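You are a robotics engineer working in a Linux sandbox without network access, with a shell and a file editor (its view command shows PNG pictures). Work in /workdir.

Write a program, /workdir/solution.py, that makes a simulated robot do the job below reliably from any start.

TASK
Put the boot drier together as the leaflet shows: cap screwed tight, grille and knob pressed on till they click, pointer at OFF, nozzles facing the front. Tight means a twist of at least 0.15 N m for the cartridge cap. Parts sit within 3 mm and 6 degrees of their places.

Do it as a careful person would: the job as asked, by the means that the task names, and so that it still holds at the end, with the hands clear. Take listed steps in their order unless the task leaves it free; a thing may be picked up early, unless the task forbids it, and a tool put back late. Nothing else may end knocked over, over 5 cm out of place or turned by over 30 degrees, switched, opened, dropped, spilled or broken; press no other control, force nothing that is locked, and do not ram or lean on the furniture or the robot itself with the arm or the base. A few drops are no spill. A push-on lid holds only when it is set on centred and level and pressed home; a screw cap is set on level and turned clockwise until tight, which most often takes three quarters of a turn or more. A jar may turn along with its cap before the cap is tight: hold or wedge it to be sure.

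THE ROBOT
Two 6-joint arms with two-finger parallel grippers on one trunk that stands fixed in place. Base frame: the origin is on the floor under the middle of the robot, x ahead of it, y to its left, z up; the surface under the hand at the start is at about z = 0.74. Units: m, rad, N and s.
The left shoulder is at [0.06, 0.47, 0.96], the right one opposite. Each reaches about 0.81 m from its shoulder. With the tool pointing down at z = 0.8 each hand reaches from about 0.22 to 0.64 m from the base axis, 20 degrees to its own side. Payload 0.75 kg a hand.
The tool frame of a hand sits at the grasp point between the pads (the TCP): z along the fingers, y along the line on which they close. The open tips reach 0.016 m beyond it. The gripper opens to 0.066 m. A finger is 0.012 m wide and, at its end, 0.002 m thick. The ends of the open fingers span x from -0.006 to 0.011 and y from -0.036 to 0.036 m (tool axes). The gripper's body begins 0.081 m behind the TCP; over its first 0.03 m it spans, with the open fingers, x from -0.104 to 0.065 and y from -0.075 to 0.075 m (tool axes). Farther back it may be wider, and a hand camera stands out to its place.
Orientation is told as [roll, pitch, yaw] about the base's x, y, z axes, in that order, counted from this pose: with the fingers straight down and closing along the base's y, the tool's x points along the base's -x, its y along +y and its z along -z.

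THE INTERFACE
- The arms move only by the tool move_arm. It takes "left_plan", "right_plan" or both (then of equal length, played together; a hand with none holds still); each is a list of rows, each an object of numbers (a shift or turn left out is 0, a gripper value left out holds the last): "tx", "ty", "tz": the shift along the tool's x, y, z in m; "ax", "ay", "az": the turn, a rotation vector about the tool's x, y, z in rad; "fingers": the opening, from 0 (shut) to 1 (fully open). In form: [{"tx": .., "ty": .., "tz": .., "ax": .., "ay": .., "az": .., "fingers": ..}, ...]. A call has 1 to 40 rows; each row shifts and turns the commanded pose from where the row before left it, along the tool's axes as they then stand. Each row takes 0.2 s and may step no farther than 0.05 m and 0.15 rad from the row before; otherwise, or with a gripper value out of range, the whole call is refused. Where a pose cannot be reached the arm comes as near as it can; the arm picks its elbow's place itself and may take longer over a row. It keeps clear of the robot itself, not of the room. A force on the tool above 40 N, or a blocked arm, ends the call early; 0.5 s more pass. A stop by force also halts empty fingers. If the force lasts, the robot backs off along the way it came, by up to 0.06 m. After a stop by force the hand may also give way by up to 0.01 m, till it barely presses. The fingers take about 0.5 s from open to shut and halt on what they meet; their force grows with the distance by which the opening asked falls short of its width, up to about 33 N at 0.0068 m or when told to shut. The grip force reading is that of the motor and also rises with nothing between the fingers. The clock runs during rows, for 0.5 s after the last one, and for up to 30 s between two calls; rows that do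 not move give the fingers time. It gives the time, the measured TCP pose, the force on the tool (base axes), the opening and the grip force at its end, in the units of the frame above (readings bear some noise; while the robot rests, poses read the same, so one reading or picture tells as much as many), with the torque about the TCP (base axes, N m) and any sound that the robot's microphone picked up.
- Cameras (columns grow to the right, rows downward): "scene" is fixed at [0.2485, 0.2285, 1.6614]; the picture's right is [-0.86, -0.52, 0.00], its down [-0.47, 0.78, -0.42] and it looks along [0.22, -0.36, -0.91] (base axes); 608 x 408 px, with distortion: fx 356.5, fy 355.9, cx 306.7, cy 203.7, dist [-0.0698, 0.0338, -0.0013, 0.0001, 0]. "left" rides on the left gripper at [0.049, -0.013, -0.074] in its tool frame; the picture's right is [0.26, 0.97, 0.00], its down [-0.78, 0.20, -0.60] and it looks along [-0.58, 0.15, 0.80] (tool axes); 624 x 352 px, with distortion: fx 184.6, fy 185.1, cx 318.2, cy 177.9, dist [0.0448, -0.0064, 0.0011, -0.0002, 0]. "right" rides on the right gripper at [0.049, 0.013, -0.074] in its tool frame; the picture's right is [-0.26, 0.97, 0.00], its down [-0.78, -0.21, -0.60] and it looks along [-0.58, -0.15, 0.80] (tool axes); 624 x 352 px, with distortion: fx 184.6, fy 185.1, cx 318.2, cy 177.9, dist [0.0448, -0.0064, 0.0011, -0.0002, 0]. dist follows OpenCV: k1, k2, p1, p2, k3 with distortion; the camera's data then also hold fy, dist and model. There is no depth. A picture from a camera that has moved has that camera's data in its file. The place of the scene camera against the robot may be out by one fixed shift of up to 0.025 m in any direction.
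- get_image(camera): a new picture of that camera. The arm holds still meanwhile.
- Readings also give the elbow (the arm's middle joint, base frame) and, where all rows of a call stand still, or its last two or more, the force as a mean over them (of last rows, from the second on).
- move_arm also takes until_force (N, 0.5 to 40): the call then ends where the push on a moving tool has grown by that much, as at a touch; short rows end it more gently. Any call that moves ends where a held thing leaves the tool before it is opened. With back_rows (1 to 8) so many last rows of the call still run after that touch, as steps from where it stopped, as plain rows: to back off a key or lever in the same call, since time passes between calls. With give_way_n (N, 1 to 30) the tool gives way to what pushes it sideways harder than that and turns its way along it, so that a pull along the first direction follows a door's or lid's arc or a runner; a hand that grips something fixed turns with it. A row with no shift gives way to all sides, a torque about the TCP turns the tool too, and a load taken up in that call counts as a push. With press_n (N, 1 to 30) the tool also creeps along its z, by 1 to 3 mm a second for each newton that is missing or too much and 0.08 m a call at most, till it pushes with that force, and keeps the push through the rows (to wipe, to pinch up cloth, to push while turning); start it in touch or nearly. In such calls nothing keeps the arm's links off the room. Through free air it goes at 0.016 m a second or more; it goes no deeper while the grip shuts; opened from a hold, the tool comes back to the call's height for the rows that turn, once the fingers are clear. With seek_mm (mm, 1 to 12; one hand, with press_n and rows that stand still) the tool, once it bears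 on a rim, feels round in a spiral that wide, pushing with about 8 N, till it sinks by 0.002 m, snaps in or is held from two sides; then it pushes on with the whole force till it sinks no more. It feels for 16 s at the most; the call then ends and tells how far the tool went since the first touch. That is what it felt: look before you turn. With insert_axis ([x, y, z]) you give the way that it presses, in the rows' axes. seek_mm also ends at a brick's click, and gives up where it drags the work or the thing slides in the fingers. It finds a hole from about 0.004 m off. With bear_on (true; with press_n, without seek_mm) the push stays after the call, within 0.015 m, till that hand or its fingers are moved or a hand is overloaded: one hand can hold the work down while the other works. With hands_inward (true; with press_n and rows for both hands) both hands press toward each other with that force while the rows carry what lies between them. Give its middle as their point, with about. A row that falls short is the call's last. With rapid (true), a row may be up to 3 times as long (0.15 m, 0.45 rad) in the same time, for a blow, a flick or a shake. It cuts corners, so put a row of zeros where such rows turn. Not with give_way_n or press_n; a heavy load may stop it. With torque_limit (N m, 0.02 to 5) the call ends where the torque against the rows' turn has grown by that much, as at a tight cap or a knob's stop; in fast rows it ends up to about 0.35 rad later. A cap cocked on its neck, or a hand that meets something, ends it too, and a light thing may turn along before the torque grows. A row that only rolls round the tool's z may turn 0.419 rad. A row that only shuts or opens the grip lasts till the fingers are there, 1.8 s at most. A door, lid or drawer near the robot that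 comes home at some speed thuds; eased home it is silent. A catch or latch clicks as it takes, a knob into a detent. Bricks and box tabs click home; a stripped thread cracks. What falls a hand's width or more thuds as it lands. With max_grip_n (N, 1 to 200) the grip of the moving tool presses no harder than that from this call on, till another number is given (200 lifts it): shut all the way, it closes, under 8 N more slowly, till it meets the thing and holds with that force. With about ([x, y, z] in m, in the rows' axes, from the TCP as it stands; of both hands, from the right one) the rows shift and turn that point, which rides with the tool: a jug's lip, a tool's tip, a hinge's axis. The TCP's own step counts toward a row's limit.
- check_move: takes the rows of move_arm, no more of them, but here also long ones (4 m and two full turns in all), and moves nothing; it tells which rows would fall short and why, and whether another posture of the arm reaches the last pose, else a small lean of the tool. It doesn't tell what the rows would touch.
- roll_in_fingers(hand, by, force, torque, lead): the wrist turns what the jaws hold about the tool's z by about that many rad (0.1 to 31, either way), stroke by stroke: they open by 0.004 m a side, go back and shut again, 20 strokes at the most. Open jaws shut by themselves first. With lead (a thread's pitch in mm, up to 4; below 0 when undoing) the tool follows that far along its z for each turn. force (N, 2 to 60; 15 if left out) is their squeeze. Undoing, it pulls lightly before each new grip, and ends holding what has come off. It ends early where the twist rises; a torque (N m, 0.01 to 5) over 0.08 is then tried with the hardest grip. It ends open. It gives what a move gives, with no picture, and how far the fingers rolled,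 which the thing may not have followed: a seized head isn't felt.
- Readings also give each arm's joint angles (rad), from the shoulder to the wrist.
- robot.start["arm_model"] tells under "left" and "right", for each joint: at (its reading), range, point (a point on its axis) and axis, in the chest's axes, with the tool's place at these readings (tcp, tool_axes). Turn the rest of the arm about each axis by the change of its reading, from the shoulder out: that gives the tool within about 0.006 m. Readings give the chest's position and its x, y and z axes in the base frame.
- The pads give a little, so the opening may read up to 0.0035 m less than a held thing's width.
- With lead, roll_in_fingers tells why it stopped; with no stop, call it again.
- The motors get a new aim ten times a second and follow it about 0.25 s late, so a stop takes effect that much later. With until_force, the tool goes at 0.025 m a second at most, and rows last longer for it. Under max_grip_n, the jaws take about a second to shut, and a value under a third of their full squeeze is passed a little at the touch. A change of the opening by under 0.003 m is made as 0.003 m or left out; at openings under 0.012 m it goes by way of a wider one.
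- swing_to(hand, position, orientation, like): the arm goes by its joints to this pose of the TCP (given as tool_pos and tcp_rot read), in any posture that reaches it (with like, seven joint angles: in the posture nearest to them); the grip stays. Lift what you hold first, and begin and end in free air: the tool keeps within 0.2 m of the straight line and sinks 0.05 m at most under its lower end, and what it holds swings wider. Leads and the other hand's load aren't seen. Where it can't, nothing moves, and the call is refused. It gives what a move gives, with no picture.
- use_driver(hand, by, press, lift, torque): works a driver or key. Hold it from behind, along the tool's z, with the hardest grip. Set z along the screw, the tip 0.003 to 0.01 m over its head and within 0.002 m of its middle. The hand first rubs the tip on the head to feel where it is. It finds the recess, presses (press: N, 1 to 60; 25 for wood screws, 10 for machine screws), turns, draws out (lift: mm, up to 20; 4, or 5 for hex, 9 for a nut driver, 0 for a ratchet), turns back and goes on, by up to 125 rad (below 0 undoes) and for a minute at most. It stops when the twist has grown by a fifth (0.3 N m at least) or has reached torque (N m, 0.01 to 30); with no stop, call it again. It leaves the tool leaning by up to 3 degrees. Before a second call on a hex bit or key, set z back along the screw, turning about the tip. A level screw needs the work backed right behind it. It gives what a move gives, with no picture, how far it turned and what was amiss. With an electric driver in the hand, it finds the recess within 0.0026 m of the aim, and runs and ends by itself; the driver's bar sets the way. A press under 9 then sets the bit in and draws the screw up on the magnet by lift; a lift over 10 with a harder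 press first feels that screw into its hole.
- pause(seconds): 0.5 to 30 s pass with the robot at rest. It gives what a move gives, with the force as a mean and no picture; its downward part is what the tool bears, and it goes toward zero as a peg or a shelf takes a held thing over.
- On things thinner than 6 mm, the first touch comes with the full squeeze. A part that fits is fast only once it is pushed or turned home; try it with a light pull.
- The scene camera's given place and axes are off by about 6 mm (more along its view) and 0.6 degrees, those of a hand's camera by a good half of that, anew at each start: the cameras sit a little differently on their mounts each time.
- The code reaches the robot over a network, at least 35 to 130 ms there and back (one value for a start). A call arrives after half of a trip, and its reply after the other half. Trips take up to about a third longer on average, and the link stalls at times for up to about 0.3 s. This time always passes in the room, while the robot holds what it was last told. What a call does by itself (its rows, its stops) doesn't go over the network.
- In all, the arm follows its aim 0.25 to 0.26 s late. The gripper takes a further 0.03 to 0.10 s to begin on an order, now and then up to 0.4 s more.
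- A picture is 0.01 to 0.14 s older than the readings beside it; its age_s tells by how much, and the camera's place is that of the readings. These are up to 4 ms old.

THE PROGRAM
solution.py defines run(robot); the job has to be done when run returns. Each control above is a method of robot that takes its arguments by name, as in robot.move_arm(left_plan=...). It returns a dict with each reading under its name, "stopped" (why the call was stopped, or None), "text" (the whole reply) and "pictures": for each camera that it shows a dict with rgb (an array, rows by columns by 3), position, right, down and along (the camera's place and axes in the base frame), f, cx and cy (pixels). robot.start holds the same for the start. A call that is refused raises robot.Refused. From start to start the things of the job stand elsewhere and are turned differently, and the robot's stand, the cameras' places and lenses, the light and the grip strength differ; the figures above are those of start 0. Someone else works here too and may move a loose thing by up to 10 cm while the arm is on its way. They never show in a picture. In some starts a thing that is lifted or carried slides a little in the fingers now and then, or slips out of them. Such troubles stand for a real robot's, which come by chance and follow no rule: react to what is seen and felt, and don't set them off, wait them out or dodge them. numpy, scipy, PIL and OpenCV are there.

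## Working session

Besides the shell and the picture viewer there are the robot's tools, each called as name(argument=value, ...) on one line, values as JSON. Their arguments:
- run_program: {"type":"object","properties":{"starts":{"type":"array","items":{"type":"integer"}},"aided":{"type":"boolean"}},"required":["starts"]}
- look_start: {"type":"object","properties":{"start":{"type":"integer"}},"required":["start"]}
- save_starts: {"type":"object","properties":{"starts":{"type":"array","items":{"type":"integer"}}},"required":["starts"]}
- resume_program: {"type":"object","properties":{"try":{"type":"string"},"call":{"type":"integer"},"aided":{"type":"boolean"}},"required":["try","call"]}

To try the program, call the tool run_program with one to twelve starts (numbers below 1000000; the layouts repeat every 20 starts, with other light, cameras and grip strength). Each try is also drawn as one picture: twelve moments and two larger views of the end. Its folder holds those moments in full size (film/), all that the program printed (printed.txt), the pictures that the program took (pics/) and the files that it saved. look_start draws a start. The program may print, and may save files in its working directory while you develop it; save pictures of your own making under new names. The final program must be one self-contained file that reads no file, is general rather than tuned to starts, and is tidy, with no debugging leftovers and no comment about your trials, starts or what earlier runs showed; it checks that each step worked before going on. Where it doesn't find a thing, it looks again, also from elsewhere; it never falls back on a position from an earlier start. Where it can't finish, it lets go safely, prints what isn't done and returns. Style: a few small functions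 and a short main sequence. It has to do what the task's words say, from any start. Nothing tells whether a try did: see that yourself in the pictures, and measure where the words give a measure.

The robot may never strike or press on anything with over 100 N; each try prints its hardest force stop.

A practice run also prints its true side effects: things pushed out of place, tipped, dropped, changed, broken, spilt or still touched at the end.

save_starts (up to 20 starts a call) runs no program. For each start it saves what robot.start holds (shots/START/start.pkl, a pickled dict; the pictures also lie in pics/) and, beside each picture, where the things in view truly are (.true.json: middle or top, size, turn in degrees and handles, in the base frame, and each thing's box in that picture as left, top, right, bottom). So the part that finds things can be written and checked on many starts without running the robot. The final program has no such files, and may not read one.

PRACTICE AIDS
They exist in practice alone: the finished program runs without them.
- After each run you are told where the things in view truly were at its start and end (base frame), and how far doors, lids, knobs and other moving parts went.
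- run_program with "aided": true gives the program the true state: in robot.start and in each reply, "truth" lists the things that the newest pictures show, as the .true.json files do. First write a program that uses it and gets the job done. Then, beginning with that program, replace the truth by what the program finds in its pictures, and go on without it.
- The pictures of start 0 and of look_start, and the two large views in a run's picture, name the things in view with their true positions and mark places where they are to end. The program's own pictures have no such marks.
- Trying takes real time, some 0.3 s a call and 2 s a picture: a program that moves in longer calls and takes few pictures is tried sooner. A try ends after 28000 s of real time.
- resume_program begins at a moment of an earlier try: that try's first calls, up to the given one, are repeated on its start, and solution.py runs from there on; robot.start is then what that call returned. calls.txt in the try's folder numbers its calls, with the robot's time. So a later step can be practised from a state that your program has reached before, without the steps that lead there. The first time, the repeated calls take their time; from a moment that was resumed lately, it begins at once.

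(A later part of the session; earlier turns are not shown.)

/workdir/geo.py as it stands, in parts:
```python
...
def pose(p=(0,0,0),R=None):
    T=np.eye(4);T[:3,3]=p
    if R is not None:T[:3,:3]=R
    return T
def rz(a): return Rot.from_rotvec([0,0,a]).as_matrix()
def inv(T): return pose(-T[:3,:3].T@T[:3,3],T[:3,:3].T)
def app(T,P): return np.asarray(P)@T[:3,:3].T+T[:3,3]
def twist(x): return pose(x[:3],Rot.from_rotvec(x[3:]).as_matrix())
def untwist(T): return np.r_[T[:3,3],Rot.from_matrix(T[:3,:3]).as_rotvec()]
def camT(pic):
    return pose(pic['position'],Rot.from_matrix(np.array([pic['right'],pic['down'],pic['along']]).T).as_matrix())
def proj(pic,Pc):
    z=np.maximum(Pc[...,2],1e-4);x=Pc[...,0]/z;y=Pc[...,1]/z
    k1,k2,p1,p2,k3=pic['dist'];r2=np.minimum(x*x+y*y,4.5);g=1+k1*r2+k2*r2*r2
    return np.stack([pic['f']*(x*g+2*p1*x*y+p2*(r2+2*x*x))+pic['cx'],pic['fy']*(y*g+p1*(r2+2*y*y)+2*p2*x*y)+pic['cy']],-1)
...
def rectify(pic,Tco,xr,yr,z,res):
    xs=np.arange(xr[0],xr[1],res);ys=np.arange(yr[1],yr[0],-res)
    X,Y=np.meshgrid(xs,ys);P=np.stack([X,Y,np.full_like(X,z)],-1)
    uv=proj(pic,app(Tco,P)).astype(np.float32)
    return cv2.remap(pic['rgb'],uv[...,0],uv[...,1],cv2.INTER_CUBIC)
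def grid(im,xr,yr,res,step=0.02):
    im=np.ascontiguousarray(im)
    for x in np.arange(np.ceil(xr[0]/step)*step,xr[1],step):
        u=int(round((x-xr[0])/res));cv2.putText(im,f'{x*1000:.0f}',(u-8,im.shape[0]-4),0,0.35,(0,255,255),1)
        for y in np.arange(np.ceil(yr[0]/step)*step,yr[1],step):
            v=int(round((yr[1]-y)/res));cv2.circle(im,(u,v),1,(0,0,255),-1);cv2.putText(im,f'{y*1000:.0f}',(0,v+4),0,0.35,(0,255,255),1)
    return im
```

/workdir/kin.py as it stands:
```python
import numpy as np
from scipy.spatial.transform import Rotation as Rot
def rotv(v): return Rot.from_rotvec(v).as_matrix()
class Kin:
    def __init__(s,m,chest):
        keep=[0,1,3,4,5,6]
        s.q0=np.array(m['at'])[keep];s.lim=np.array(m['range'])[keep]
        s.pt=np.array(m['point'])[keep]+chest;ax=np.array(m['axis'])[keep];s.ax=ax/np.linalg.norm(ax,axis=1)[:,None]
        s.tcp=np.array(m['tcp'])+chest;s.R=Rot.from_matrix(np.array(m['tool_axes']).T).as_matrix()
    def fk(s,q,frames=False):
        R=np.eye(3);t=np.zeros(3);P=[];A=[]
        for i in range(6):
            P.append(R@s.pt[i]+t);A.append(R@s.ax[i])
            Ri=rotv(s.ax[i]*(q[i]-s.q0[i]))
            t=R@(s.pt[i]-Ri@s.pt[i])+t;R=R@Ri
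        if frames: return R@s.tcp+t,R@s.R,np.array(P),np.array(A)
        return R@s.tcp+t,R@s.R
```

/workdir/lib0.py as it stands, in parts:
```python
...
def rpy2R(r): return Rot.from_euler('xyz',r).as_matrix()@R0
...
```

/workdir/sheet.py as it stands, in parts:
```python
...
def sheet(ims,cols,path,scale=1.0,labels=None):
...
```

View /workdir/v/a.png

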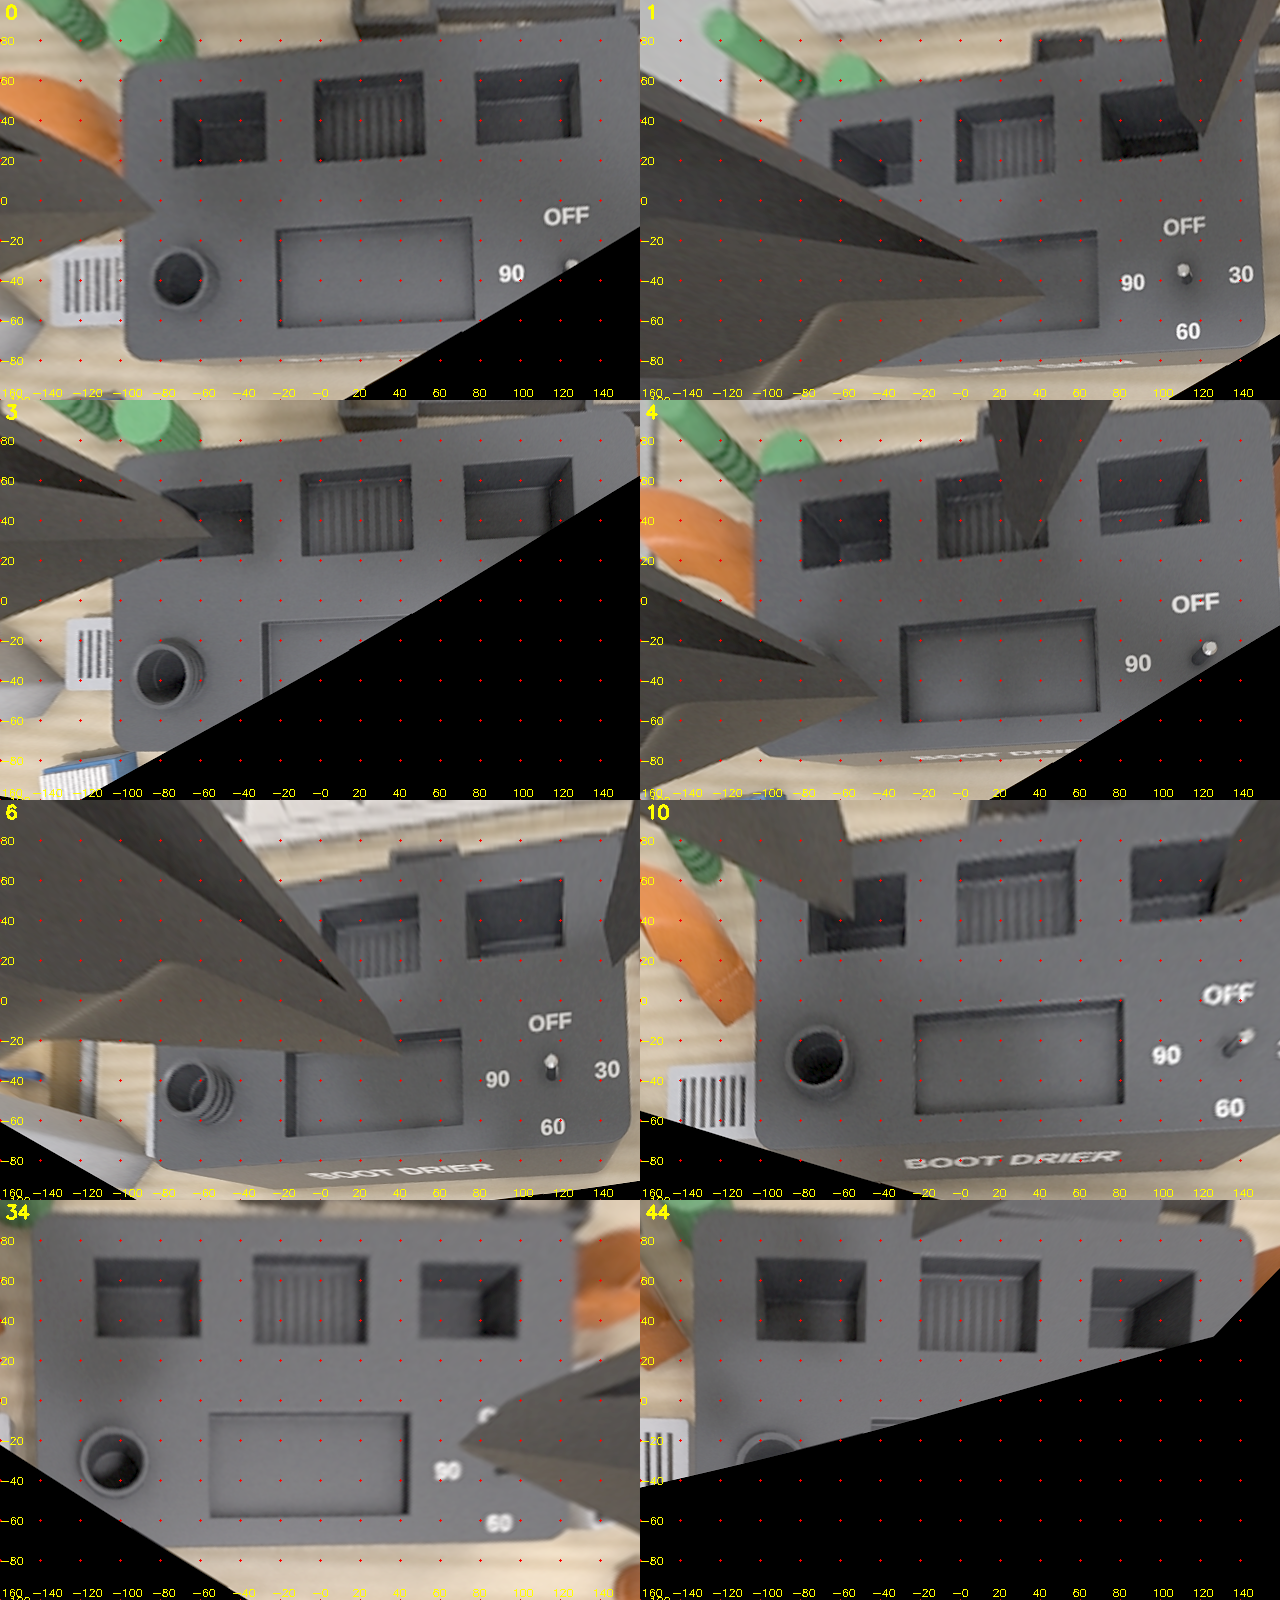

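```bash
cd /workdir; cat > fit.py <<'EOF'
from geo import *
from scipy import ndimage as ndi
def rect(w,d,z,r=0.,c=(0,0),n=4):
    """rounded rectangle ring (mm)"""
    if r<=0: xy=np.array([[1,1],[-1,1],[-1,-1],[1,-1]])*[w/2,d/2]
    else:
        xy=[]
        for k,(sx,sy) in enumerate([[1,1],[-1,1],[-1,-1],[1,-1]]):
            a=(k+np.linspace(0,1,n))*np.pi/2
            xy+=list(np.c_[sx*(w/2-r)+r*np.cos(a),sy*(d/2-r)+r*np.sin(a)])
        xy=np.array(xy)
    return np.c_[xy+c,np.full(len(xy),z)]
def circ(r,z,c=(0,0),n=24):
    a=np.arange(n)*2*np.pi/n
    return np.c_[c[0]+r*np.cos(a),c[1]+r*np.sin(a),np.full(n,z)]
class Model:
    """edges: a,b,n1,n2,sharp; tris"""
    def __init__(s): s.E=[];s.T=[]
    def loft(s,rings,cap=(False,False),sharp=None):
        R=np.array(rings,float)/1000;m,n=R.shape[:2];N=np.roll(R,-1,1)
        F=np.cross(N[1:]-R[:-1],R[1:]-N[:-1]);F/=np.linalg.norm(F,axis=2,keepdims=True)+1e-15
        for i in range(m):
            for j in range(n):
                if 0<i<m-1: sh=F[i-1,j]@F[i,j]<0.8;f=(F[i-1,j],F[i,j])
                else: sh=True;f=(F[min(i,m-2),j],)*2
                if sharp is not None and sharp[i] is not None: sh=sharp[i]
                if sh!=-1:s.E.append((R[i,j],N[i,j],*f,sh))
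                if i<m-1:
                    s.E.append((R[i,j],R[i+1,j],F[i,j-1],F[i,j],F[i,j-1]@F[i,j]<0.6))
                    s.T+=[(R[i,j],N[i,j],N[i+1,j]),(R[i,j],N[i+1,j],R[i+1,j])]
        for r,c in zip((R[0],R[-1]),cap):
            if c: s.T+=[(r[0],r[j],r[j+1]) for j in range(1,n-1)]
        return s
    def line(s,pts,closed=True):
        P=np.array(pts,float)/1000;z=np.array([0,0,1.])
        for j in range(len(P)-(not closed)): s.E.append((P[j],P[(j+1)%len(P)],z,z,True))
        return s
    def done(s):
        s.a,s.b,s.n1,s.n2,s.sharp=[np.array(x) for x in zip(*s.E)];s.tri=np.array(s.T);return s
def hidden(eye,P,tri,eps=0.0012):
    D=P-eye;L=np.linalg.norm(D,axis=1)
    a=tri[:,0]-eye;b=tri[:,1]-eye;c=tri[:,2]-eye
    u=D@np.cross(a,b).T;v=D@np.cross(b,c).T;w=D@np.cross(c,a).T
    det=np.einsum('ij,ij->i',a,np.cross(b,c));sg=np.sign(det);S=(u+v+w)*sg
    tol=1e-4*S
    ins=(u*sg>tol)&(v*sg>tol)&(w*sg>tol)&(np.abs(det)<S*(1-eps/L)[:,None])
    return ins.any(1)
def samples(M,pic,Tco,step=3.,occl=None,mask=None):
    """-> edge index, fraction"""
    eye=inv(Tco)[:3,3];mid=(M.a+M.b)/2;v=eye-mid
    f1=np.einsum('ij,ij->i',M.n1,v)>0;f2=np.einsum('ij,ij->i',M.n2,v)>0
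    idx=np.flatnonzero(M.sharp.astype(bool)|(f1!=f2))
    A=app(Tco,M.a[idx]);B=app(Tco,M.b[idx])
    ln=np.minimum(np.linalg.norm(proj(pic,A)-proj(pic,B),axis=1),400)/step
    cum=np.r_[0,np.cumsum(ln)];t=np.arange(0.5,cum[-1]);k=np.searchsorted(cum,t)-1
    fr=(t-cum[k])/ln[k];e=idx[k]
    P=M.a[e]+fr[:,None]*(M.b-M.a)[e];Pc=app(Tco,P);uv=proj(pic,Pc);H,W=pic['rgb'].shape[:2]
    ok=(Pc[:,2]>0.02)&(uv[:,0]>3)&(uv[:,0]<W-4)&(uv[:,1]>3)&(uv[:,1]<H-4)
    if mask is not None: ok[ok]=~mask[uv[ok,1].round().astype(int),uv[ok,0].round().astype(int)]
    e,fr,P=e[ok],fr[ok],P[ok]
    tri=M.tri if occl is None else np.concatenate([M.tri,occl])
    ok=~hidden(eye,P,tri)
    return e[ok],fr[ok]
def pts(M,e,fr):
    d=(M.b-M.a)[e];return M.a[e]+fr[:,None]*d,d/np.linalg.norm(d,axis=1)[:,None]
def normals(pic,Tco,P,D):
    uv=proj(pic,app(Tco,P));t=proj(pic,app(Tco,P+1e-4*D))-uv;t/=np.linalg.norm(t,axis=1)[:,None]+1e-12
    return uv,np.c_[-t[:,1],t[:,0]]
def prep(pic):
    if 'g' not in pic:
        im=pic['rgb'].astype(np.float32);pic['g']=cv2.GaussianBlur(np.sqrt(im+8),(0,0),0.6)
    return pic['g']
def search(pic,uv,n,rng):
    g=prep(pic);s=np.arange(-rng-1,rng+1.01,0.5);t=np.c_[n[:,1],-n[:,0]];prof=0
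    for o in (-1.2,0,1.2):
        q=(uv[:,None]+n[:,None]*s[None,:,None]+o*t[:,None]).astype(np.float32)
        prof=prof+cv2.remap(g,q[...,0],q[...,1],cv2.INTER_CUBIC,borderMode=cv2.BORDER_REPLICATE)/3
    G=np.sqrt(((prof[:,2:]-prof[:,:-2])**2).mean(2));s=s[1:-1]
    pk=(G[:,1:-1]>=G[:,:-2])&(G[:,1:-1]>G[:,2:])
    sc=pk*np.sqrt(G[:,1:-1])*np.exp(-0.5*(s[1:-1]/(0.7*rng))**2)
    j=sc.argmax(1)+1;i=np.arange(len(uv));a,b,c=G[i,j-1],G[i,j],G[i,j+1]
    off=s[j]+0.25*(a-c)/np.minimum(a-2*b+c,-1e-9)*(sc.max(1)>0)
    return off,b*(sc.max(1)>0)
def weight(G): return np.clip((G-0.04)/0.2,0,1)
def refine(M,pic,Tco,ranges=(6,4,3,2,2),mask=None,occl=None,prior=1e-3):
    for rng in ranges:
        e,fr=samples(M,pic,Tco,mask=mask,occl=occl);P,D=pts(M,e,fr)
        if len(P)<10: return Tco,0,0
        uv,n=normals(pic,Tco,P,D);off,G=search(pic,uv,n,rng);tg=uv+off[:,None]*n
        for it in range(4):
            r=((tg-proj(pic,app(Tco,P)))*n).sum(1)
            J=np.stack([((proj(pic,app(Tco@twist(np.eye(6)[k]*1e-5),P))-proj(pic,app(Tco,P)))*n).sum(1)/1e-5 for k in range(6)],1)
            w=weight(G)/(1+(r/(0.25*rng))**2)**2
            Tco=Tco@twist(np.linalg.solve(J.T@(w[:,None]*J)+np.diag([1e4]*3+[1e2]*3),J.T@(w*r)))
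    return Tco,float((weight(G)*np.exp(-0.5*(r/0.6)**2)).mean()),len(P)
def coarse(M,pic,Tco,mask,span=9,top=6):
    g=prep(pic).mean(2);gx=cv2.Sobel(g,cv2.CV_32F,1,0)/8;gy=cv2.Sobel(g,cv2.CV_32F,0,1)/8
    mag=np.hypot(gx,gy)+1e-6;w=weight(mag)*(~mask);maps=[]
    for k in range(8):
        a=k*np.pi/8;m=w*((gx*np.cos(a)+gy*np.sin(a))/mag)**8
        maps.append(cv2.GaussianBlur(cv2.dilate(m.astype(np.float32),np.ones((3,3))),(0,0),1.5)-cv2.GaussianBlur(m.astype(np.float32),(0,0),10))
    maps=np.array(maps);e,fr=samples(M,pic,Tco,step=5);P,D=pts(M,e,fr);uv,n=normals(pic,Tco,P,D)
    b=np.round(np.arctan2(n[:,1],n[:,0])/(np.pi/8)).astype(int)%8;Pc=app(Tco,P)
    a=np.radians(np.arange(-span,span+.1,1.));gr=np.stack(np.meshgrid(a,a,a[::2]),-1).reshape(-1,3);Rs=Rot.from_rotvec(gr).as_matrix()
    q=proj(pic,np.einsum('kij,nj->kni',Rs,Pc)).round().astype(int);H,W=g.shape
    sc=maps[b[None],q[...,1].clip(0,H-1),q[...,0].clip(0,W-1)].sum(1);out=[]
    for _ in range(top):
        k=sc.argmax();out.append(pose(R=Rs[k])@Tco);sc[np.abs(gr-gr[k]).max(1)<0.04]=-1e9
    return out
def draw(pic,items,scale=2,g=0.7,box=None):
    im=cv2.resize((255*(pic['rgb'][...,::-1]/255.)**g).astype(np.uint8),None,fx=scale,fy=scale,interpolation=cv2.INTER_CUBIC)
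    for M,Tco,*m in items:
        P,D=pts(M,*samples(M,pic,Tco,step=5/scale,mask=m[0] if m else None))
        for u in (proj(pic,app(Tco,P))+0.5)*scale-0.5:
            x,y=int(round(u[0])),int(round(u[1]));im[y,x]=(0,255,0) if len(m)<2 else m[1]
    if box is not None: im=im[int(box[1]*scale):int(box[3]*scale),int(box[0]*scale):int(box[2]*scale)]
    return im
EOF
cat > b1.py <<'EOF'
from fit import *;from sheet import *
L=pickle.load(open('runs/004_start0/log.pkl','rb'))
masks={}
for h in('left','right'):
    st=np.array([l['pic']['rgb'].mean(2) for l in L if l['hand']==h]);m=np.percentile(st,90,axis=0)<85
    m=cv2.morphologyEx(m.astype(np.uint8),cv2.MORPH_OPEN,np.ones((3,3)));masks[h]=cv2.dilate(m,np.ones((7,7)))>0
pickle.dump(masks,open('masks0.pkl','wb'))
P0=dict(H=58,r=12,sx=80,sy=40,sw=51,sd=37,sz=30,fy=40,fw=57,fd=43,fz=12,ty=-40,tw=101,td=51,tz=6,nx=-95,ny=-40,nr=16.5,ni=13,nh=71,kx=95,ky=-40,kr=3,kh=68)
def base(p):
    g=type('P',(),p);M=Model();H=g.H
    M.loft([rect(270,160,0,g.r),rect(270,160,H,g.r)],sharp=[-1,None])
    for c,w,d,z in(((g.sx,g.sy),g.sw,g.sd,g.sz),((-g.sx,g.sy),g.sw,g.sd,g.sz),((0,g.fy),g.fw,g.fd,g.fz),((0,g.ty),g.tw,g.td,g.tz)):
        M.loft([rect(w,d,H,c=c),rect(w,d,H-z,c=c)])
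    c=(g.nx,g.ny);M.loft([circ(g.nr,H,c),circ(g.nr,g.nh,c),circ(g.ni,g.nh,c),circ(g.ni,H-20,c)],sharp=[-1,None,None,-1])
    c=(g.kx,g.ky);M.loft([circ(g.kr,H,c,12),circ(g.kr,g.kh,c,12)],cap=(0,1),sharp=[-1,None])
    return M.done()
B=pose([0.446,-0.02,0.74],rz(np.radians(-89)))
if __name__=='__main__':
    M=base(P0);res={}
    for i,l in enumerate(L):
        if l['tag']!='base':continue
        pic=l['pic'];T0=inv(camT(pic))@B;m=masks[l['hand']]
        c=[refine(M,pic,T,mask=m) for T in coarse(M,pic,T0,m)];T,s,n=max(c,key=lambda x:x[1]*x[2]);res[i]=T
        d=inv(camT(pic))@B@inv(T);print(i,round(s,2),n,(untwist(d)*([1000]*3+[57.3]*3)).round(1))
    pickle.dump(res,open('res0.pkl','wb'))
    idx=[1,3,4,34]
    sheet([draw(L[i]['pic'],[(M,res[i])],2,box=(60,0,560,260)) for i in idx],2,'v/a.png',1,idx)
EOF
time python3 b1.py
```

```text
0 0.73 756 [13.6 -4.9 -1.4 -3.4  1.   3.7]
1 0.64 576 [11.1 -4.7 -1.  -3.8  0.6  3.8]
2 0.46 769 [ 5.  -2.9 -1.9 -3.3  2.1  4.6]
3 0.53 907 [ 8.  -6.6 -2.8 -4.   2.   4. ]
4 0.36 950 [-1.9 -2.5 -0.4 -1.8  5.3  7.8]
5 0.41 810 [ 2.8 -5.  -4.4 -1.4  4.   4.9]
6 0.43 700 [ 5.   5.7 -0.2  3.5  2.8  6.7]
7 0.66 829 [ 9.3 -6.1 -5.4 -2.6  1.7  4.6]
8 0.37 918 [ 4.2 -3.4 -3.7 -0.7  3.8  4.7]
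9 0.36 980 [ 2.   1.5  1.6 -2.3  3.8  6.1]
10 0.39 709 [-4.8  9.5 -0.5  6.4  4.5  6.5]
11 0.34 872 [-1.7  2.  -0.1  6.4  4.4  6.7]
12 0.58 810 [ 6.4 -5.5 -7.8  0.5  2.7  5. ]
13 0.39 896 [ 0.  -2.1 -1.5  2.9  4.4  6.1]
14 0.38 814 [ 1.3 -4.6 -1.8  4.3  4.8  6.2]
15 0.71 706 [10.8 -4.2  2.  -4.7 -0.6  2.4]
16 0.65 635 [11.3 -3.5  2.2 -4.5 -1.7  2. ]
17 0.52 683 [ 7.8 -1.8  1.  -3.8 -0.9  2.6]
18 0.53 780 [ 9.3  2.1  1.9 -3.2 -0.4  3.5]
19 0.47 1011 [ 7.1 -2.5  1.9 -4.   0.9  4. ]
34 0.68 710 [ 8.7 -2.3  2.1  0.7 -3.3 -2. ]
35 0.56 586 [ 5.5 -2.2  2.6  0.4 -1.6 -2.7]
36 0.57 693 [ 5.6  2.3  1.1  1.5 -2.  -2.1]
37 0.64 958 [ 6.7 -0.8  3.1  1.1 -2.3 -2.2]
38 0.65 747 [ 5.5  0.9  4.1  2.8 -1.5 -1.4]
39 0.48 677 [ 0.1  5.9  1.3  3.5  1.1 -1.5]
40 0.52 700 [ 5.7  3.4  3.5  2.8 -0.6 -1.8]
41 0.56 929 [ 6.7 -0.1  4.1  2.4 -1.  -1.7]
42 0.57 714 [ 4.5 -0.5  4.9  3.5 -0.   0.3]
43 0.56 760 [ 5.9 -0.3  4.5  2.9  1.  -0.8]
44 0.54 806 [ 7.4 -1.5  3.5  2.2  0.4 -1. ]
45 0.56 823 [ 7.8  1.   6.7  3.5 -0.2 -0.1]
46 0.61 674 [ 3.9 -4.1  0.6 -1.6 -2.9 -1.6]
47 0.57 685 [ 4.  -3.9  1.2 -1.7 -1.7 -2.6]
48 0.55 694 [ 6.5 -4.3  0.1 -1.9 -2.6 -2.5]
49 0.64 862 [ 6.5 -5.4  1.5 -1.6 -2.7 -2.1]
real	0m23.895s
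user	0m32.167s
sys	0m2.047s
```

View /workdir/v/a.png

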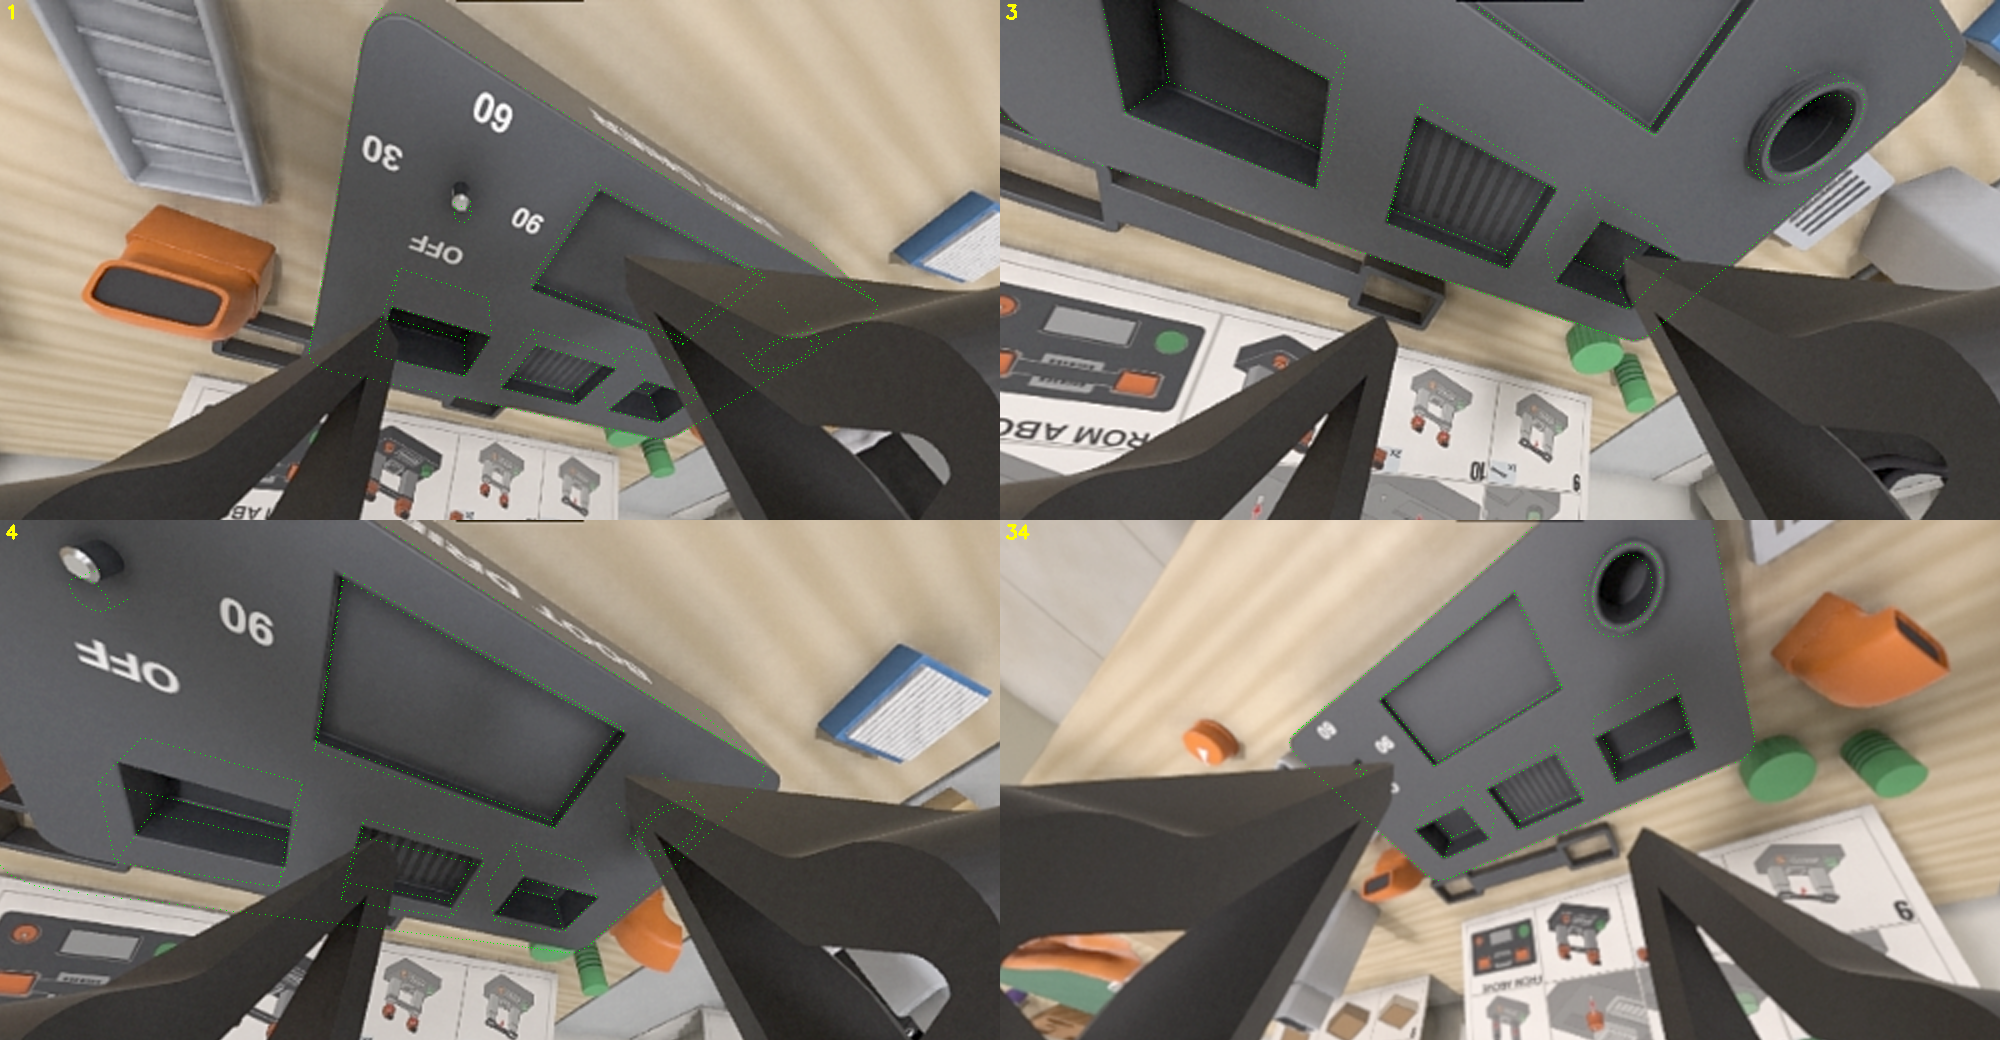

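```bash
cd /workdir; python3 - <<'EOF'
s=open('fit.py').read()
s=s.replace("""                if 0<i<m-1: sh=F[i-1,j]@F[i,j]<0.8;f=(F[i-1,j],F[i,j])""","""                if 0<i<m-1:
                    sh=int(F[i-1,j]@F[i,j]<0.8);f=(F[i-1,j],F[i,j])
                    if sh and F[i-1,j]@(R[i+1,j]-R[i,j])>0: sh=2""")
s=s.replace("""s.E.append((R[i,j],R[i+1,j],F[i,j-1],F[i,j],F[i,j-1]@F[i,j]<0.6))""","""s.E.append((R[i,j],R[i+1,j],F[i,j-1],F[i,j],int(F[i,j-1]@F[i,j]<0.6)*(1+int(F[i,j-1]@(N[i,j]-R[i,j])>1e-6))))""")
s=s.replace("idx=np.flatnonzero(M.sharp.astype(bool)|(f1!=f2))","idx=np.flatnonzero(np.where(M.sharp==2,f1&f2,(M.sharp==1)|(f1!=f2)))")
s+='''
def bundle(build,p,free,obs,rounds=(3,2,2,1.5),sig=3.,shared=None):
    """obs: list of dict(pic,T,mask,occl,fixed). Optimises params and per-view poses."""
    p=dict(p)
    for rng in rounds:
        M=build(p);Ms=[build({**p,k:p[k]+0.01}) for k in free];K=len(free)
        H=np.eye(K)/sig**2;g=np.zeros(K);back=[];rs=[]
        for o in obs:
            pic,T=o['pic'],o['T'];e,fr=samples(M,pic,T,mask=o.get('mask'),occl=o.get('occl'),step=2);P,D=pts(M,e,fr)
            uv,n=normals(pic,T,P,D);r,G=search(pic,uv,n,rng);w=weight(G)/(1+(r/(0.3*rng))**2)**2
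            Jp=np.stack([((proj(pic,app(T,pts(m,e,fr)[0]))-uv)*n).sum(1)/0.01 for m in Ms],1)
            J=np.stack([((proj(pic,app(T@twist(np.eye(6)[k]*1e-5),P))-uv)*n).sum(1)/1e-5 for k in range(6)],1)
            A=np.linalg.inv(J.T@(w[:,None]*J)+np.diag(o.get('prior',[1e4]*3+[1e2]*3)));C=J.T@(w[:,None]*Jp);b=J.T@(w*r)
            H+=Jp.T@(w[:,None]*Jp)-C.T@A@C;g+=Jp.T@(w*r)-C.T@A@b;back.append((A,C,b));rs.append((weight(G)*np.exp(-0.5*(r/0.6)**2)).mean())
        d=np.linalg.solve(H,g)
        for k,x in zip(free,d):p[k]+=x
        for o,(A,C,b) in zip(obs,back):o['T']=o['T']@twist(A@(b-C@d))
    sd=np.sqrt(np.diag(np.linalg.inv(H)))*0.5
    print('score',np.round(np.mean(rs),3),' '.join(f'{k}={p[k]:.2f}({s:.2f})' for k,s in zip(free,sd)))
    return p
'''
open('fit.py','w').write(s)
s=open('b1.py').read()
s=s.replace("rect(w,d,H-z,c=c)])","rect(w,d,H-z,c=c)],sharp=[1,2])").replace("ky=-40","ky=-42").replace("tz=6","tz=5").replace("sz=30","sz=32")
open('b1.py','w').write(s)
EOF
cat > b2.py <<'EOF'
from b1 import *
res=pickle.load(open('res0.pkl','rb'));p=P0
for rep in range(3):
    M=base(p);obs=[]
    for i in res:
        l=L[i];pic=l['pic'];m=masks[l['hand']];T0=inv(camT(pic))@B
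        c=[refine(M,pic,T,mask=m) for T in [res[i]]+(coarse(M,pic,T0,m,top=3) if rep==1 else [])];T,s,n=max(c,key=lambda x:x[1]*x[2]);res[i]=T
        if s>0.55: obs.append(dict(pic=pic,T=T,mask=m,i=i))
    print(len(obs));p=bundle(base,p,[k for k in p if k!='H'],obs,rounds=(4,3,2,2))
    for o in obs:res[o['i']]=o['T']
pickle.dump((res,p),open('res1.pkl','wb'))
M=base(p);idx=[6,3,4,37]
sheet([draw(L[i]['pic'],[(M,res[i])],2,box=(100,0,500,200)) for i in idx],2,'v/a.png',1,idx)
EOF
time python3 b2.py
```

```text
28
score 0.785 r=11.70(0.06) sx=80.08(0.01) sy=40.26(0.02) sw=51.36(0.03) sd=37.17(0.02) sz=31.58(0.08) fy=40.15(0.02) fw=57.16(0.04) fd=43.22(0.03) fz=9.66(0.05) ty=-40.05(0.01) tw=101.79(0.03) td=51.88(0.02) tz=6.17(0.03) nx=-96.04(0.03) ny=-39.95(0.03) nr=16.20(0.02) ni=13.01(0.02) nh=69.57(0.05) kx=95.23(0.08) ky=-42.12(0.07) kr=2.86(0.04) kh=68.36(0.15)
33
score 0.813 r=11.73(0.06) sx=80.06(0.01) sy=40.22(0.02) sw=51.37(0.02) sd=37.17(0.02) sz=30.67(0.07) fy=40.10(0.02) fw=57.18(0.04) fd=43.17(0.03) fz=9.47(0.04) ty=-40.05(0.01) tw=101.74(0.03) td=51.89(0.02) tz=6.16(0.02) nx=-96.92(0.02) ny=-39.92(0.02) nr=15.99(0.01) ni=13.04(0.01) nh=68.14(0.03) kx=95.19(0.08) ky=-42.90(0.06) kr=2.83(0.04) kh=69.36(0.11)
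33
score 0.83 r=11.69(0.06) sx=80.09(0.01) sy=40.21(0.02) sw=51.35(0.02) sd=37.18(0.02) sz=29.20(0.05) fy=40.09(0.02) fw=57.22(0.04) fd=43.17(0.03) fz=9.47(0.04) ty=-40.07(0.01) tw=101.76(0.02) td=51.90(0.02) tz=6.21(0.02) nx=-97.09(0.02) ny=-39.83(0.02) nr=15.93(0.01) ni=13.03(0.01) nh=67.82(0.03) kx=95.62(0.08) ky=-43.19(0.05) kr=2.69(0.04) kh=69.26(0.10)
real	0m24.155s
user	0m31.581s
sys	0m2.145s
```

View /workdir/v/a.png

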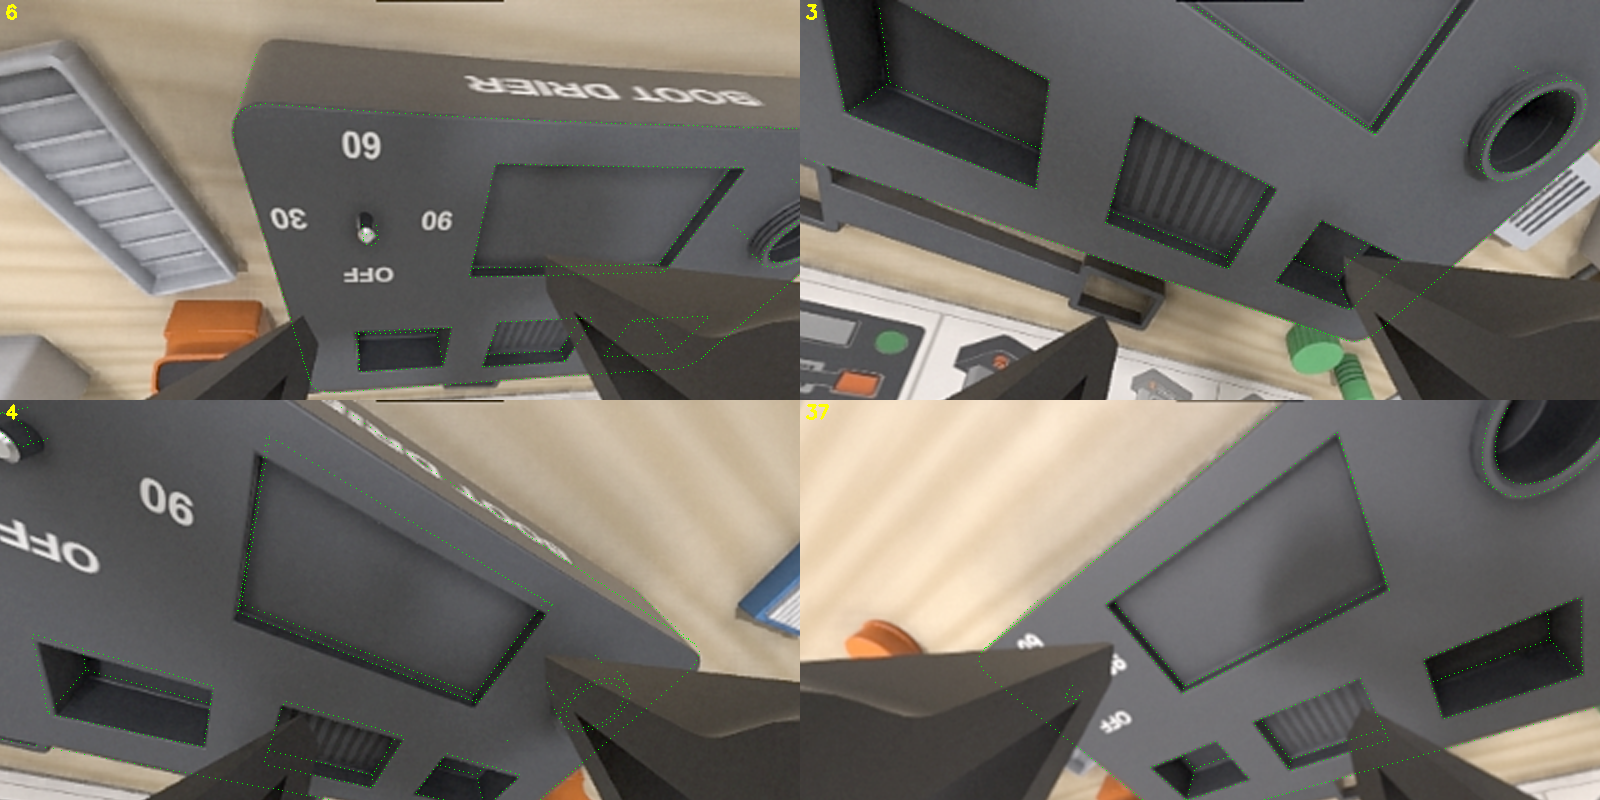

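```bash
cd /workdir; sed -i 's/sharp=\[-1,None\])\n    for/X/; s/M.loft(\[rect(270,160,0,g.r),rect(270,160,H,g.r)\],sharp=\[-1,None\])/M.loft([rect(270,160,g.z0,g.r),rect(270,160,H,g.r)],sharp=[2,None])/; s/P0=dict(H=58,/P0=dict(z0=0,H=58,/' b1.py
cat > b3.py <<'EOF'
from b1 import *
res,p=pickle.load(open('res1.pkl','rb'));p['z0']=-1;p['sz']=30
M=base(p);obs=[]
for i in res:
    l=L[i];pic=l['pic'];m=masks[l['hand']]
    T,s,n=refine(M,pic,res[i],mask=m,ranges=(2,2))
    if s>0.65: obs.append(dict(pic=pic,T=T,mask=m,i=i))
print([o['i'] for o in obs]);p=bundle(base,p,[k for k in p if k!='H'],obs,rounds=(4,3,2,2,2,1.5,1.5,1.5))
pickle.dump(({o['i']:o['T'] for o in obs},p),open('res2.pkl','wb'))
xr,yr=(0.05,0.14),(-0.085,0.0);r=0.00015
a=np.median([rectify(o['pic'],o['T'],xr,yr,0.058,r) for o in obs if o['i'] in(1,6,11,16,10)],0)
b=[grid(gam(a),xr,yr,r,0.01)]
xr,yr=(0.085,0.107),(-0.054,-0.032);r=0.00004
for o in obs:
    if o['i'] in(1,6,16,9,19): b.append(grid(gam(rectify(o['pic'],o['T'],xr,yr,0.069,r)),xr,yr,r,0.002))
sheet(b,3,'v/a.png',0.9)
EOF
python3 b3.py
```

```text
[0, 1, 2, 3, 5, 6, 7, 8, 10, 11, 12, 13, 15, 16, 17, 18, 19, 34, 35, 36, 37, 38, 39, 40, 41, 42, 43, 44, 45, 46, 47, 48, 49]
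score 0.843 r=11.60(0.06) sx=80.08(0.01) sy=40.20(0.02) sw=51.34(0.02) sd=37.19(0.02) sz=28.03(0.05) fy=40.08(0.02) fw=57.25(0.04) fd=43.17(0.03) fz=9.43(0.05) ty=-40.07(0.01) tw=101.76(0.03) td=51.89(0.02) tz=6.18(0.02) nx=-97.09(0.02) ny=-39.84(0.02) nr=15.89(0.02) ni=13.03(0.02) nh=67.83(0.03) kx=97.05(0.05) ky=-43.72(0.04) kr=2.85(0.03) kh=68.17(0.09) z0=3.19(0.08)
```

View /workdir/v/a.png

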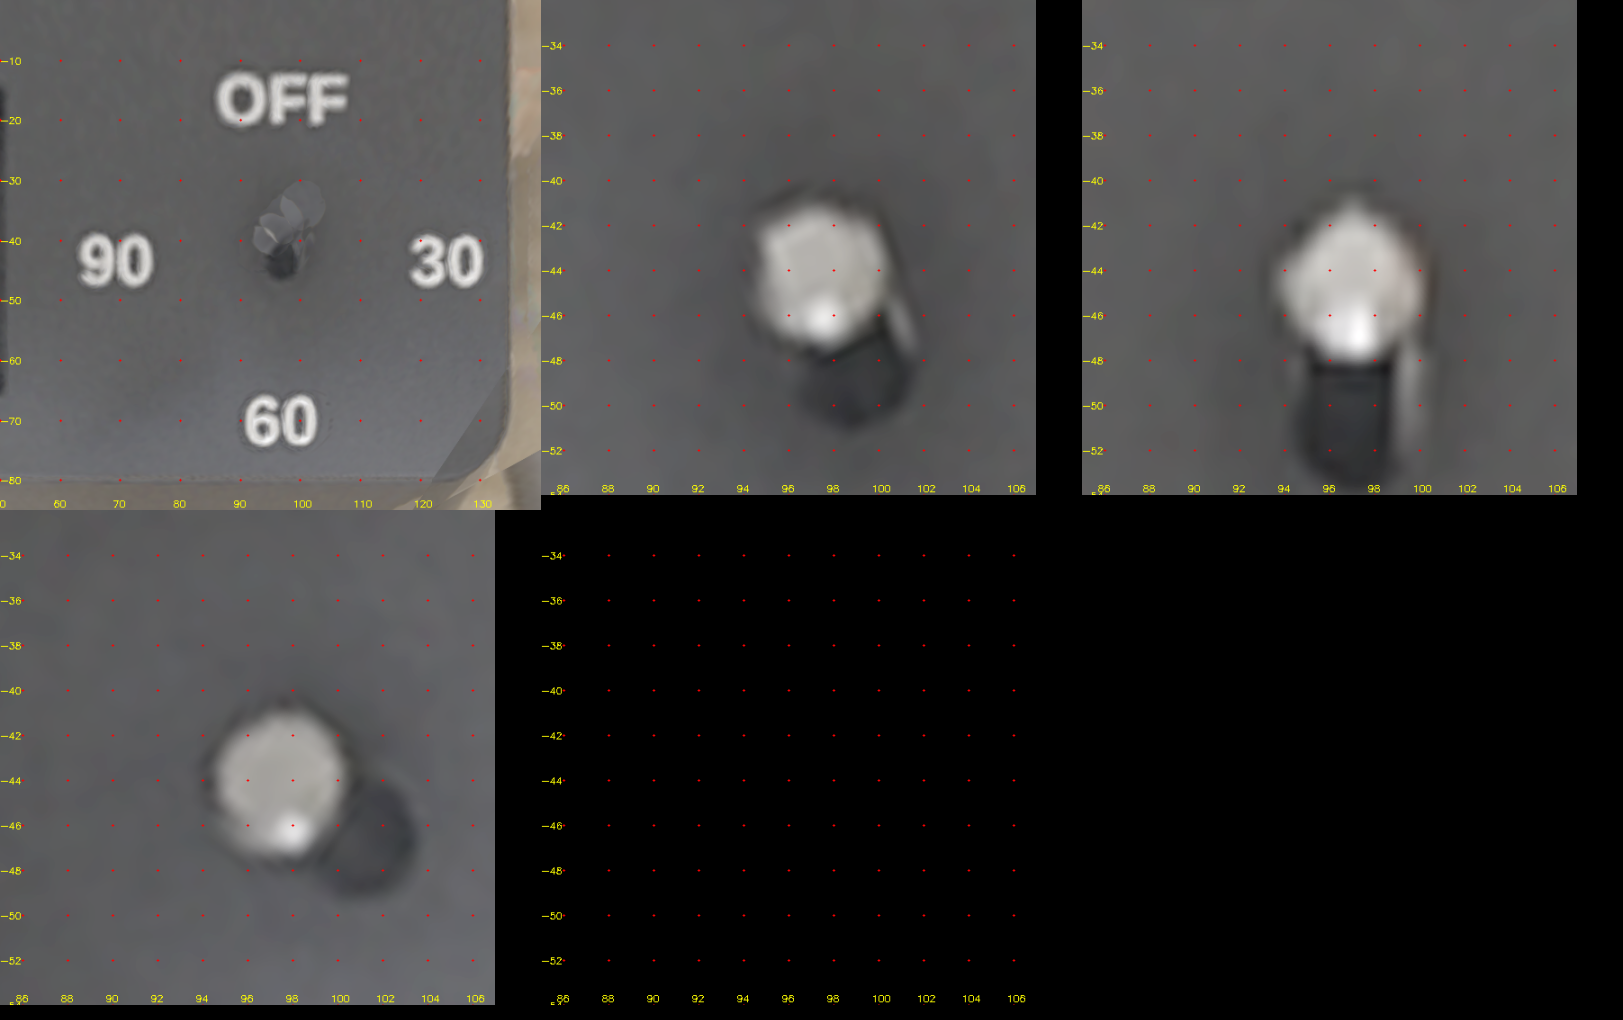

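```bash
cd /workdir; cat > k1.py <<'EOF'
from b1 import *
from kin import *
from scipy.optimize import least_squares
from lib0 import rpy2R
res,p=pickle.load(open('res2.pkl','rb'))
s=pickle.load(open('shots/0/start.pkl','rb'))
K={h:Kin(s['arm_model'][h],np.array(s['chest position'])) for h in('left','right')}
keep=[0,1,3,4,5,6]
for h in K:
    for i in [i for i in res if L[i]['hand']==h][:3]:
        r=L[i]['read'];q=np.array(r[h+'_joint angles'])[keep];T=pose(*K[h].fk(q));Tr=pose(r[h+'_tool_pos'],rpy2R(r[h+'_tcp_rot']))
        print(h,(untwist(inv(T)@Tr)*1000).round(1),(untwist(inv(Tr)@camT(L[i]['pic']))*1000).round(1))
def grav(k,q):
    p,R,P,A=k.fk(q,True);ms=[(0.8,(P[1]+P[2])/2,1),(0.35,(P[2]+P[3])/2,2),(0.4,(P[3]+P[4])/2,3),(0.1,P[5],4),(0.7,P[5]+0.02*R[:,2]-0.01*R[:,0],5)]
    return np.array([sum(np.cross(c-P[j],[0,0,-9.81*m])@A[j] for m,c,l in ms if l>=j) for j in range(6)])
for h in K:
  for mode in ('off','off+cam','off+cam+grav','off+cam+grav+mount','off+cam+mount'):
    idx=[i for i in res if L[i]['hand']==h]
    Q=[np.array(L[i]['read'][h+'_joint angles'])[keep] for i in idx];G=[grav(K[h],q) for q in Q]
    def f(x):
        out=[];Bt=pose([0.446,-0.02,0.743],rz(np.radians(-89)))
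        for i,q,g in zip(idx,Q,G):
            X=inv(pose(*K[h].fk(q)))@camT(L[i]['pic'])
            Tc=twist(x[18:24]*('mount' in mode))@pose(*K[h].fk(q+x[:6]+x[12:18]*g*('grav' in mode)))@X@twist(x[6:12]*('cam' in mode))
            out.append(untwist(inv(Tc)@Bt@inv(res[i]))*([1000]*3+[200]*3))
        return np.r_[np.ravel(out),x*3]
    r=least_squares(f,np.zeros(24));e=r.fun[:-24].reshape(-1,6)
    print(h,mode,'rms',np.sqrt((e**2).mean(0))*([1]*3+[57.3/200]*3),'\n   off',np.degrees(r.x[:6]).round(2),'cam',(r.x[6:12]*([1000]*3+[57.3]*3)).round(1),'grav',np.degrees(r.x[12:18]).round(2),'mount',(r.x[18:]*([1000]*3+[57.3]*3)).round(1))
EOF
python3 k1.py
```

```text
left [ 0.   0.2  0.5  1.  -0.3 -0.8] [  48.   -13.7  -75.1 -544.9 -418.7 1264.8]
left [-0.3  0.1 -0.5 -1.6 -1.1  0.9] [  49.   -13.4  -75.1 -543.7 -419.7 1263.2]
left [ 0.1 -0.5  0.3  0.3  0.6  0.4] [  47.9  -13.   -75.3 -544.  -417.5 1263.7]
right [ 0.1 -0.3  0.3 -0.   0.8 -0.9] [  47.7   14.   -73.6 -451.6 -582.9 1757.3]
right [-0.1 -0.1 -0.2  0.9 -0.5  1.3] [  48.8   13.6  -73.5 -451.  -581.1 1758.2]
right [-0.1  0.2 -0.2 -1.1 -1.3  1.2] [  47.4   13.3  -73.5 -448.9 -581.3 1757.6]
left off rms [0.8014 0.6022 0.4381 0.233  0.1385 0.108 ] 
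   off [-1.61 -0.43  0.89  4.12 -0.65 -2.74] cam [0. 0. 0. 0. 0. 0.] grav [0. 0. 0. 0. 0. 0.] mount [0. 0. 0. 0. 0. 0.]
left off+cam rms [0.5626 0.6225 0.4303 0.1342 0.0771 0.1023] 
   off [-1.58 -0.39  0.83  4.29 -0.34 -3.99] cam [-0.8  0.5  0.6 -0.4  0.7 -1. ] grav [0. 0. 0. 0. 0. 0.] mount [0. 0. 0. 0. 0. 0.]
left off+cam+grav rms [0.5437 0.5983 0.4496 0.1363 0.0788 0.0983] 
   off [-1.58 -0.68  0.57  4.29 -0.3  -3.44] cam [-0.3  0.3  0.8 -0.4  0.4 -0.5] grav [-0.    0.03  0.07 -0.01 -0.11 -1.23] mount [0. 0. 0. 0. 0. 0.]
left off+cam+grav+mount rms [0.3435 0.339  0.3305 0.1208 0.0634 0.0986] 
   off [-0.9  -0.68  1.35  4.49 -0.07 -2.69] cam [-1.7 10.9 -7.7  0.  -0.   0.3] grav [-0.    0.08 -0.42 -1.29 -0.37 -0.7 ] mount [  4.    4.8 -15.7   0.2  -0.    0.8]
left off+cam+mount rms [0.3592 0.3898 0.3464 0.1369 0.0705 0.0908] 
   off [-0.93  0.33  0.06  4.37 -0.24 -2.17] cam [-1.3  9.3 -5.6 -0.3 -0.4  0.6] grav [0. 0. 0. 0. 0. 0.] mount [ 6.6  1.2 -9.4 -0.1 -0.2  0.8]
right off rms [2.2174 2.3313 1.8872 0.2573 0.2243 0.1153] 
   off [ 0.83 -2.26  3.7   1.4  -5.7   2.76] cam [0. 0. 0. 0. 0. 0.] grav [0. 0. 0. 0. 0. 0.] mount [0. 0. 0. 0. 0. 0.]
right off+cam rms [1.4097 1.2937 0.7028 0.1015 0.0737 0.1226] 
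   off [ 0.45 -1.61  2.53  1.37 -4.91 -3.39] cam [ 7.7 -2.9 -3.4 -0.3 -3.1  4.8] grav [0. 0. 0. 0. 0. 0.] mount [0. 0. 0. 0. 0. 0.]
right off+cam+grav rms [1.2292 0.9716 0.8544 0.1268 0.0903 0.1045] 
   off [ 0.47 -2.38  0.56  1.38 -4.87  3.41] cam [ 1.2 -3.9 -2.5 -0.3  1.  -0.6] grav [ 0.    0.07  0.57  0.32  0.1  -1.09] mount [0. 0. 0. 0. 0. 0.]
right off+cam+grav+mount rms [0.2669 0.316  0.1976 0.0993 0.0543 0.0457] 
   off [ 0.05  0.83 -0.04  1.36 -4.66  0.35] cam [ 3.8 -0.  -2.4  0.1 -0.5  1.4] grav [ 0.   -0.02 -0.02 -0.24  0.1  -0.62] mount [-7.8  0.1  4.5  0.3 -0.2 -0.2]
right off+cam+mount rms [0.2753 0.3224 0.2128 0.0968 0.0599 0.0457] 
   off [ 0.02  0.73 -0.    1.34 -4.61  0.49] cam [ 3.8  0.1 -2.4  0.1 -0.4  1.3] grav [ 0. -0. -0. -0.  0. -0.] mount [-6.2  2.1  4.7  0.4 -0.3 -0.1]
```

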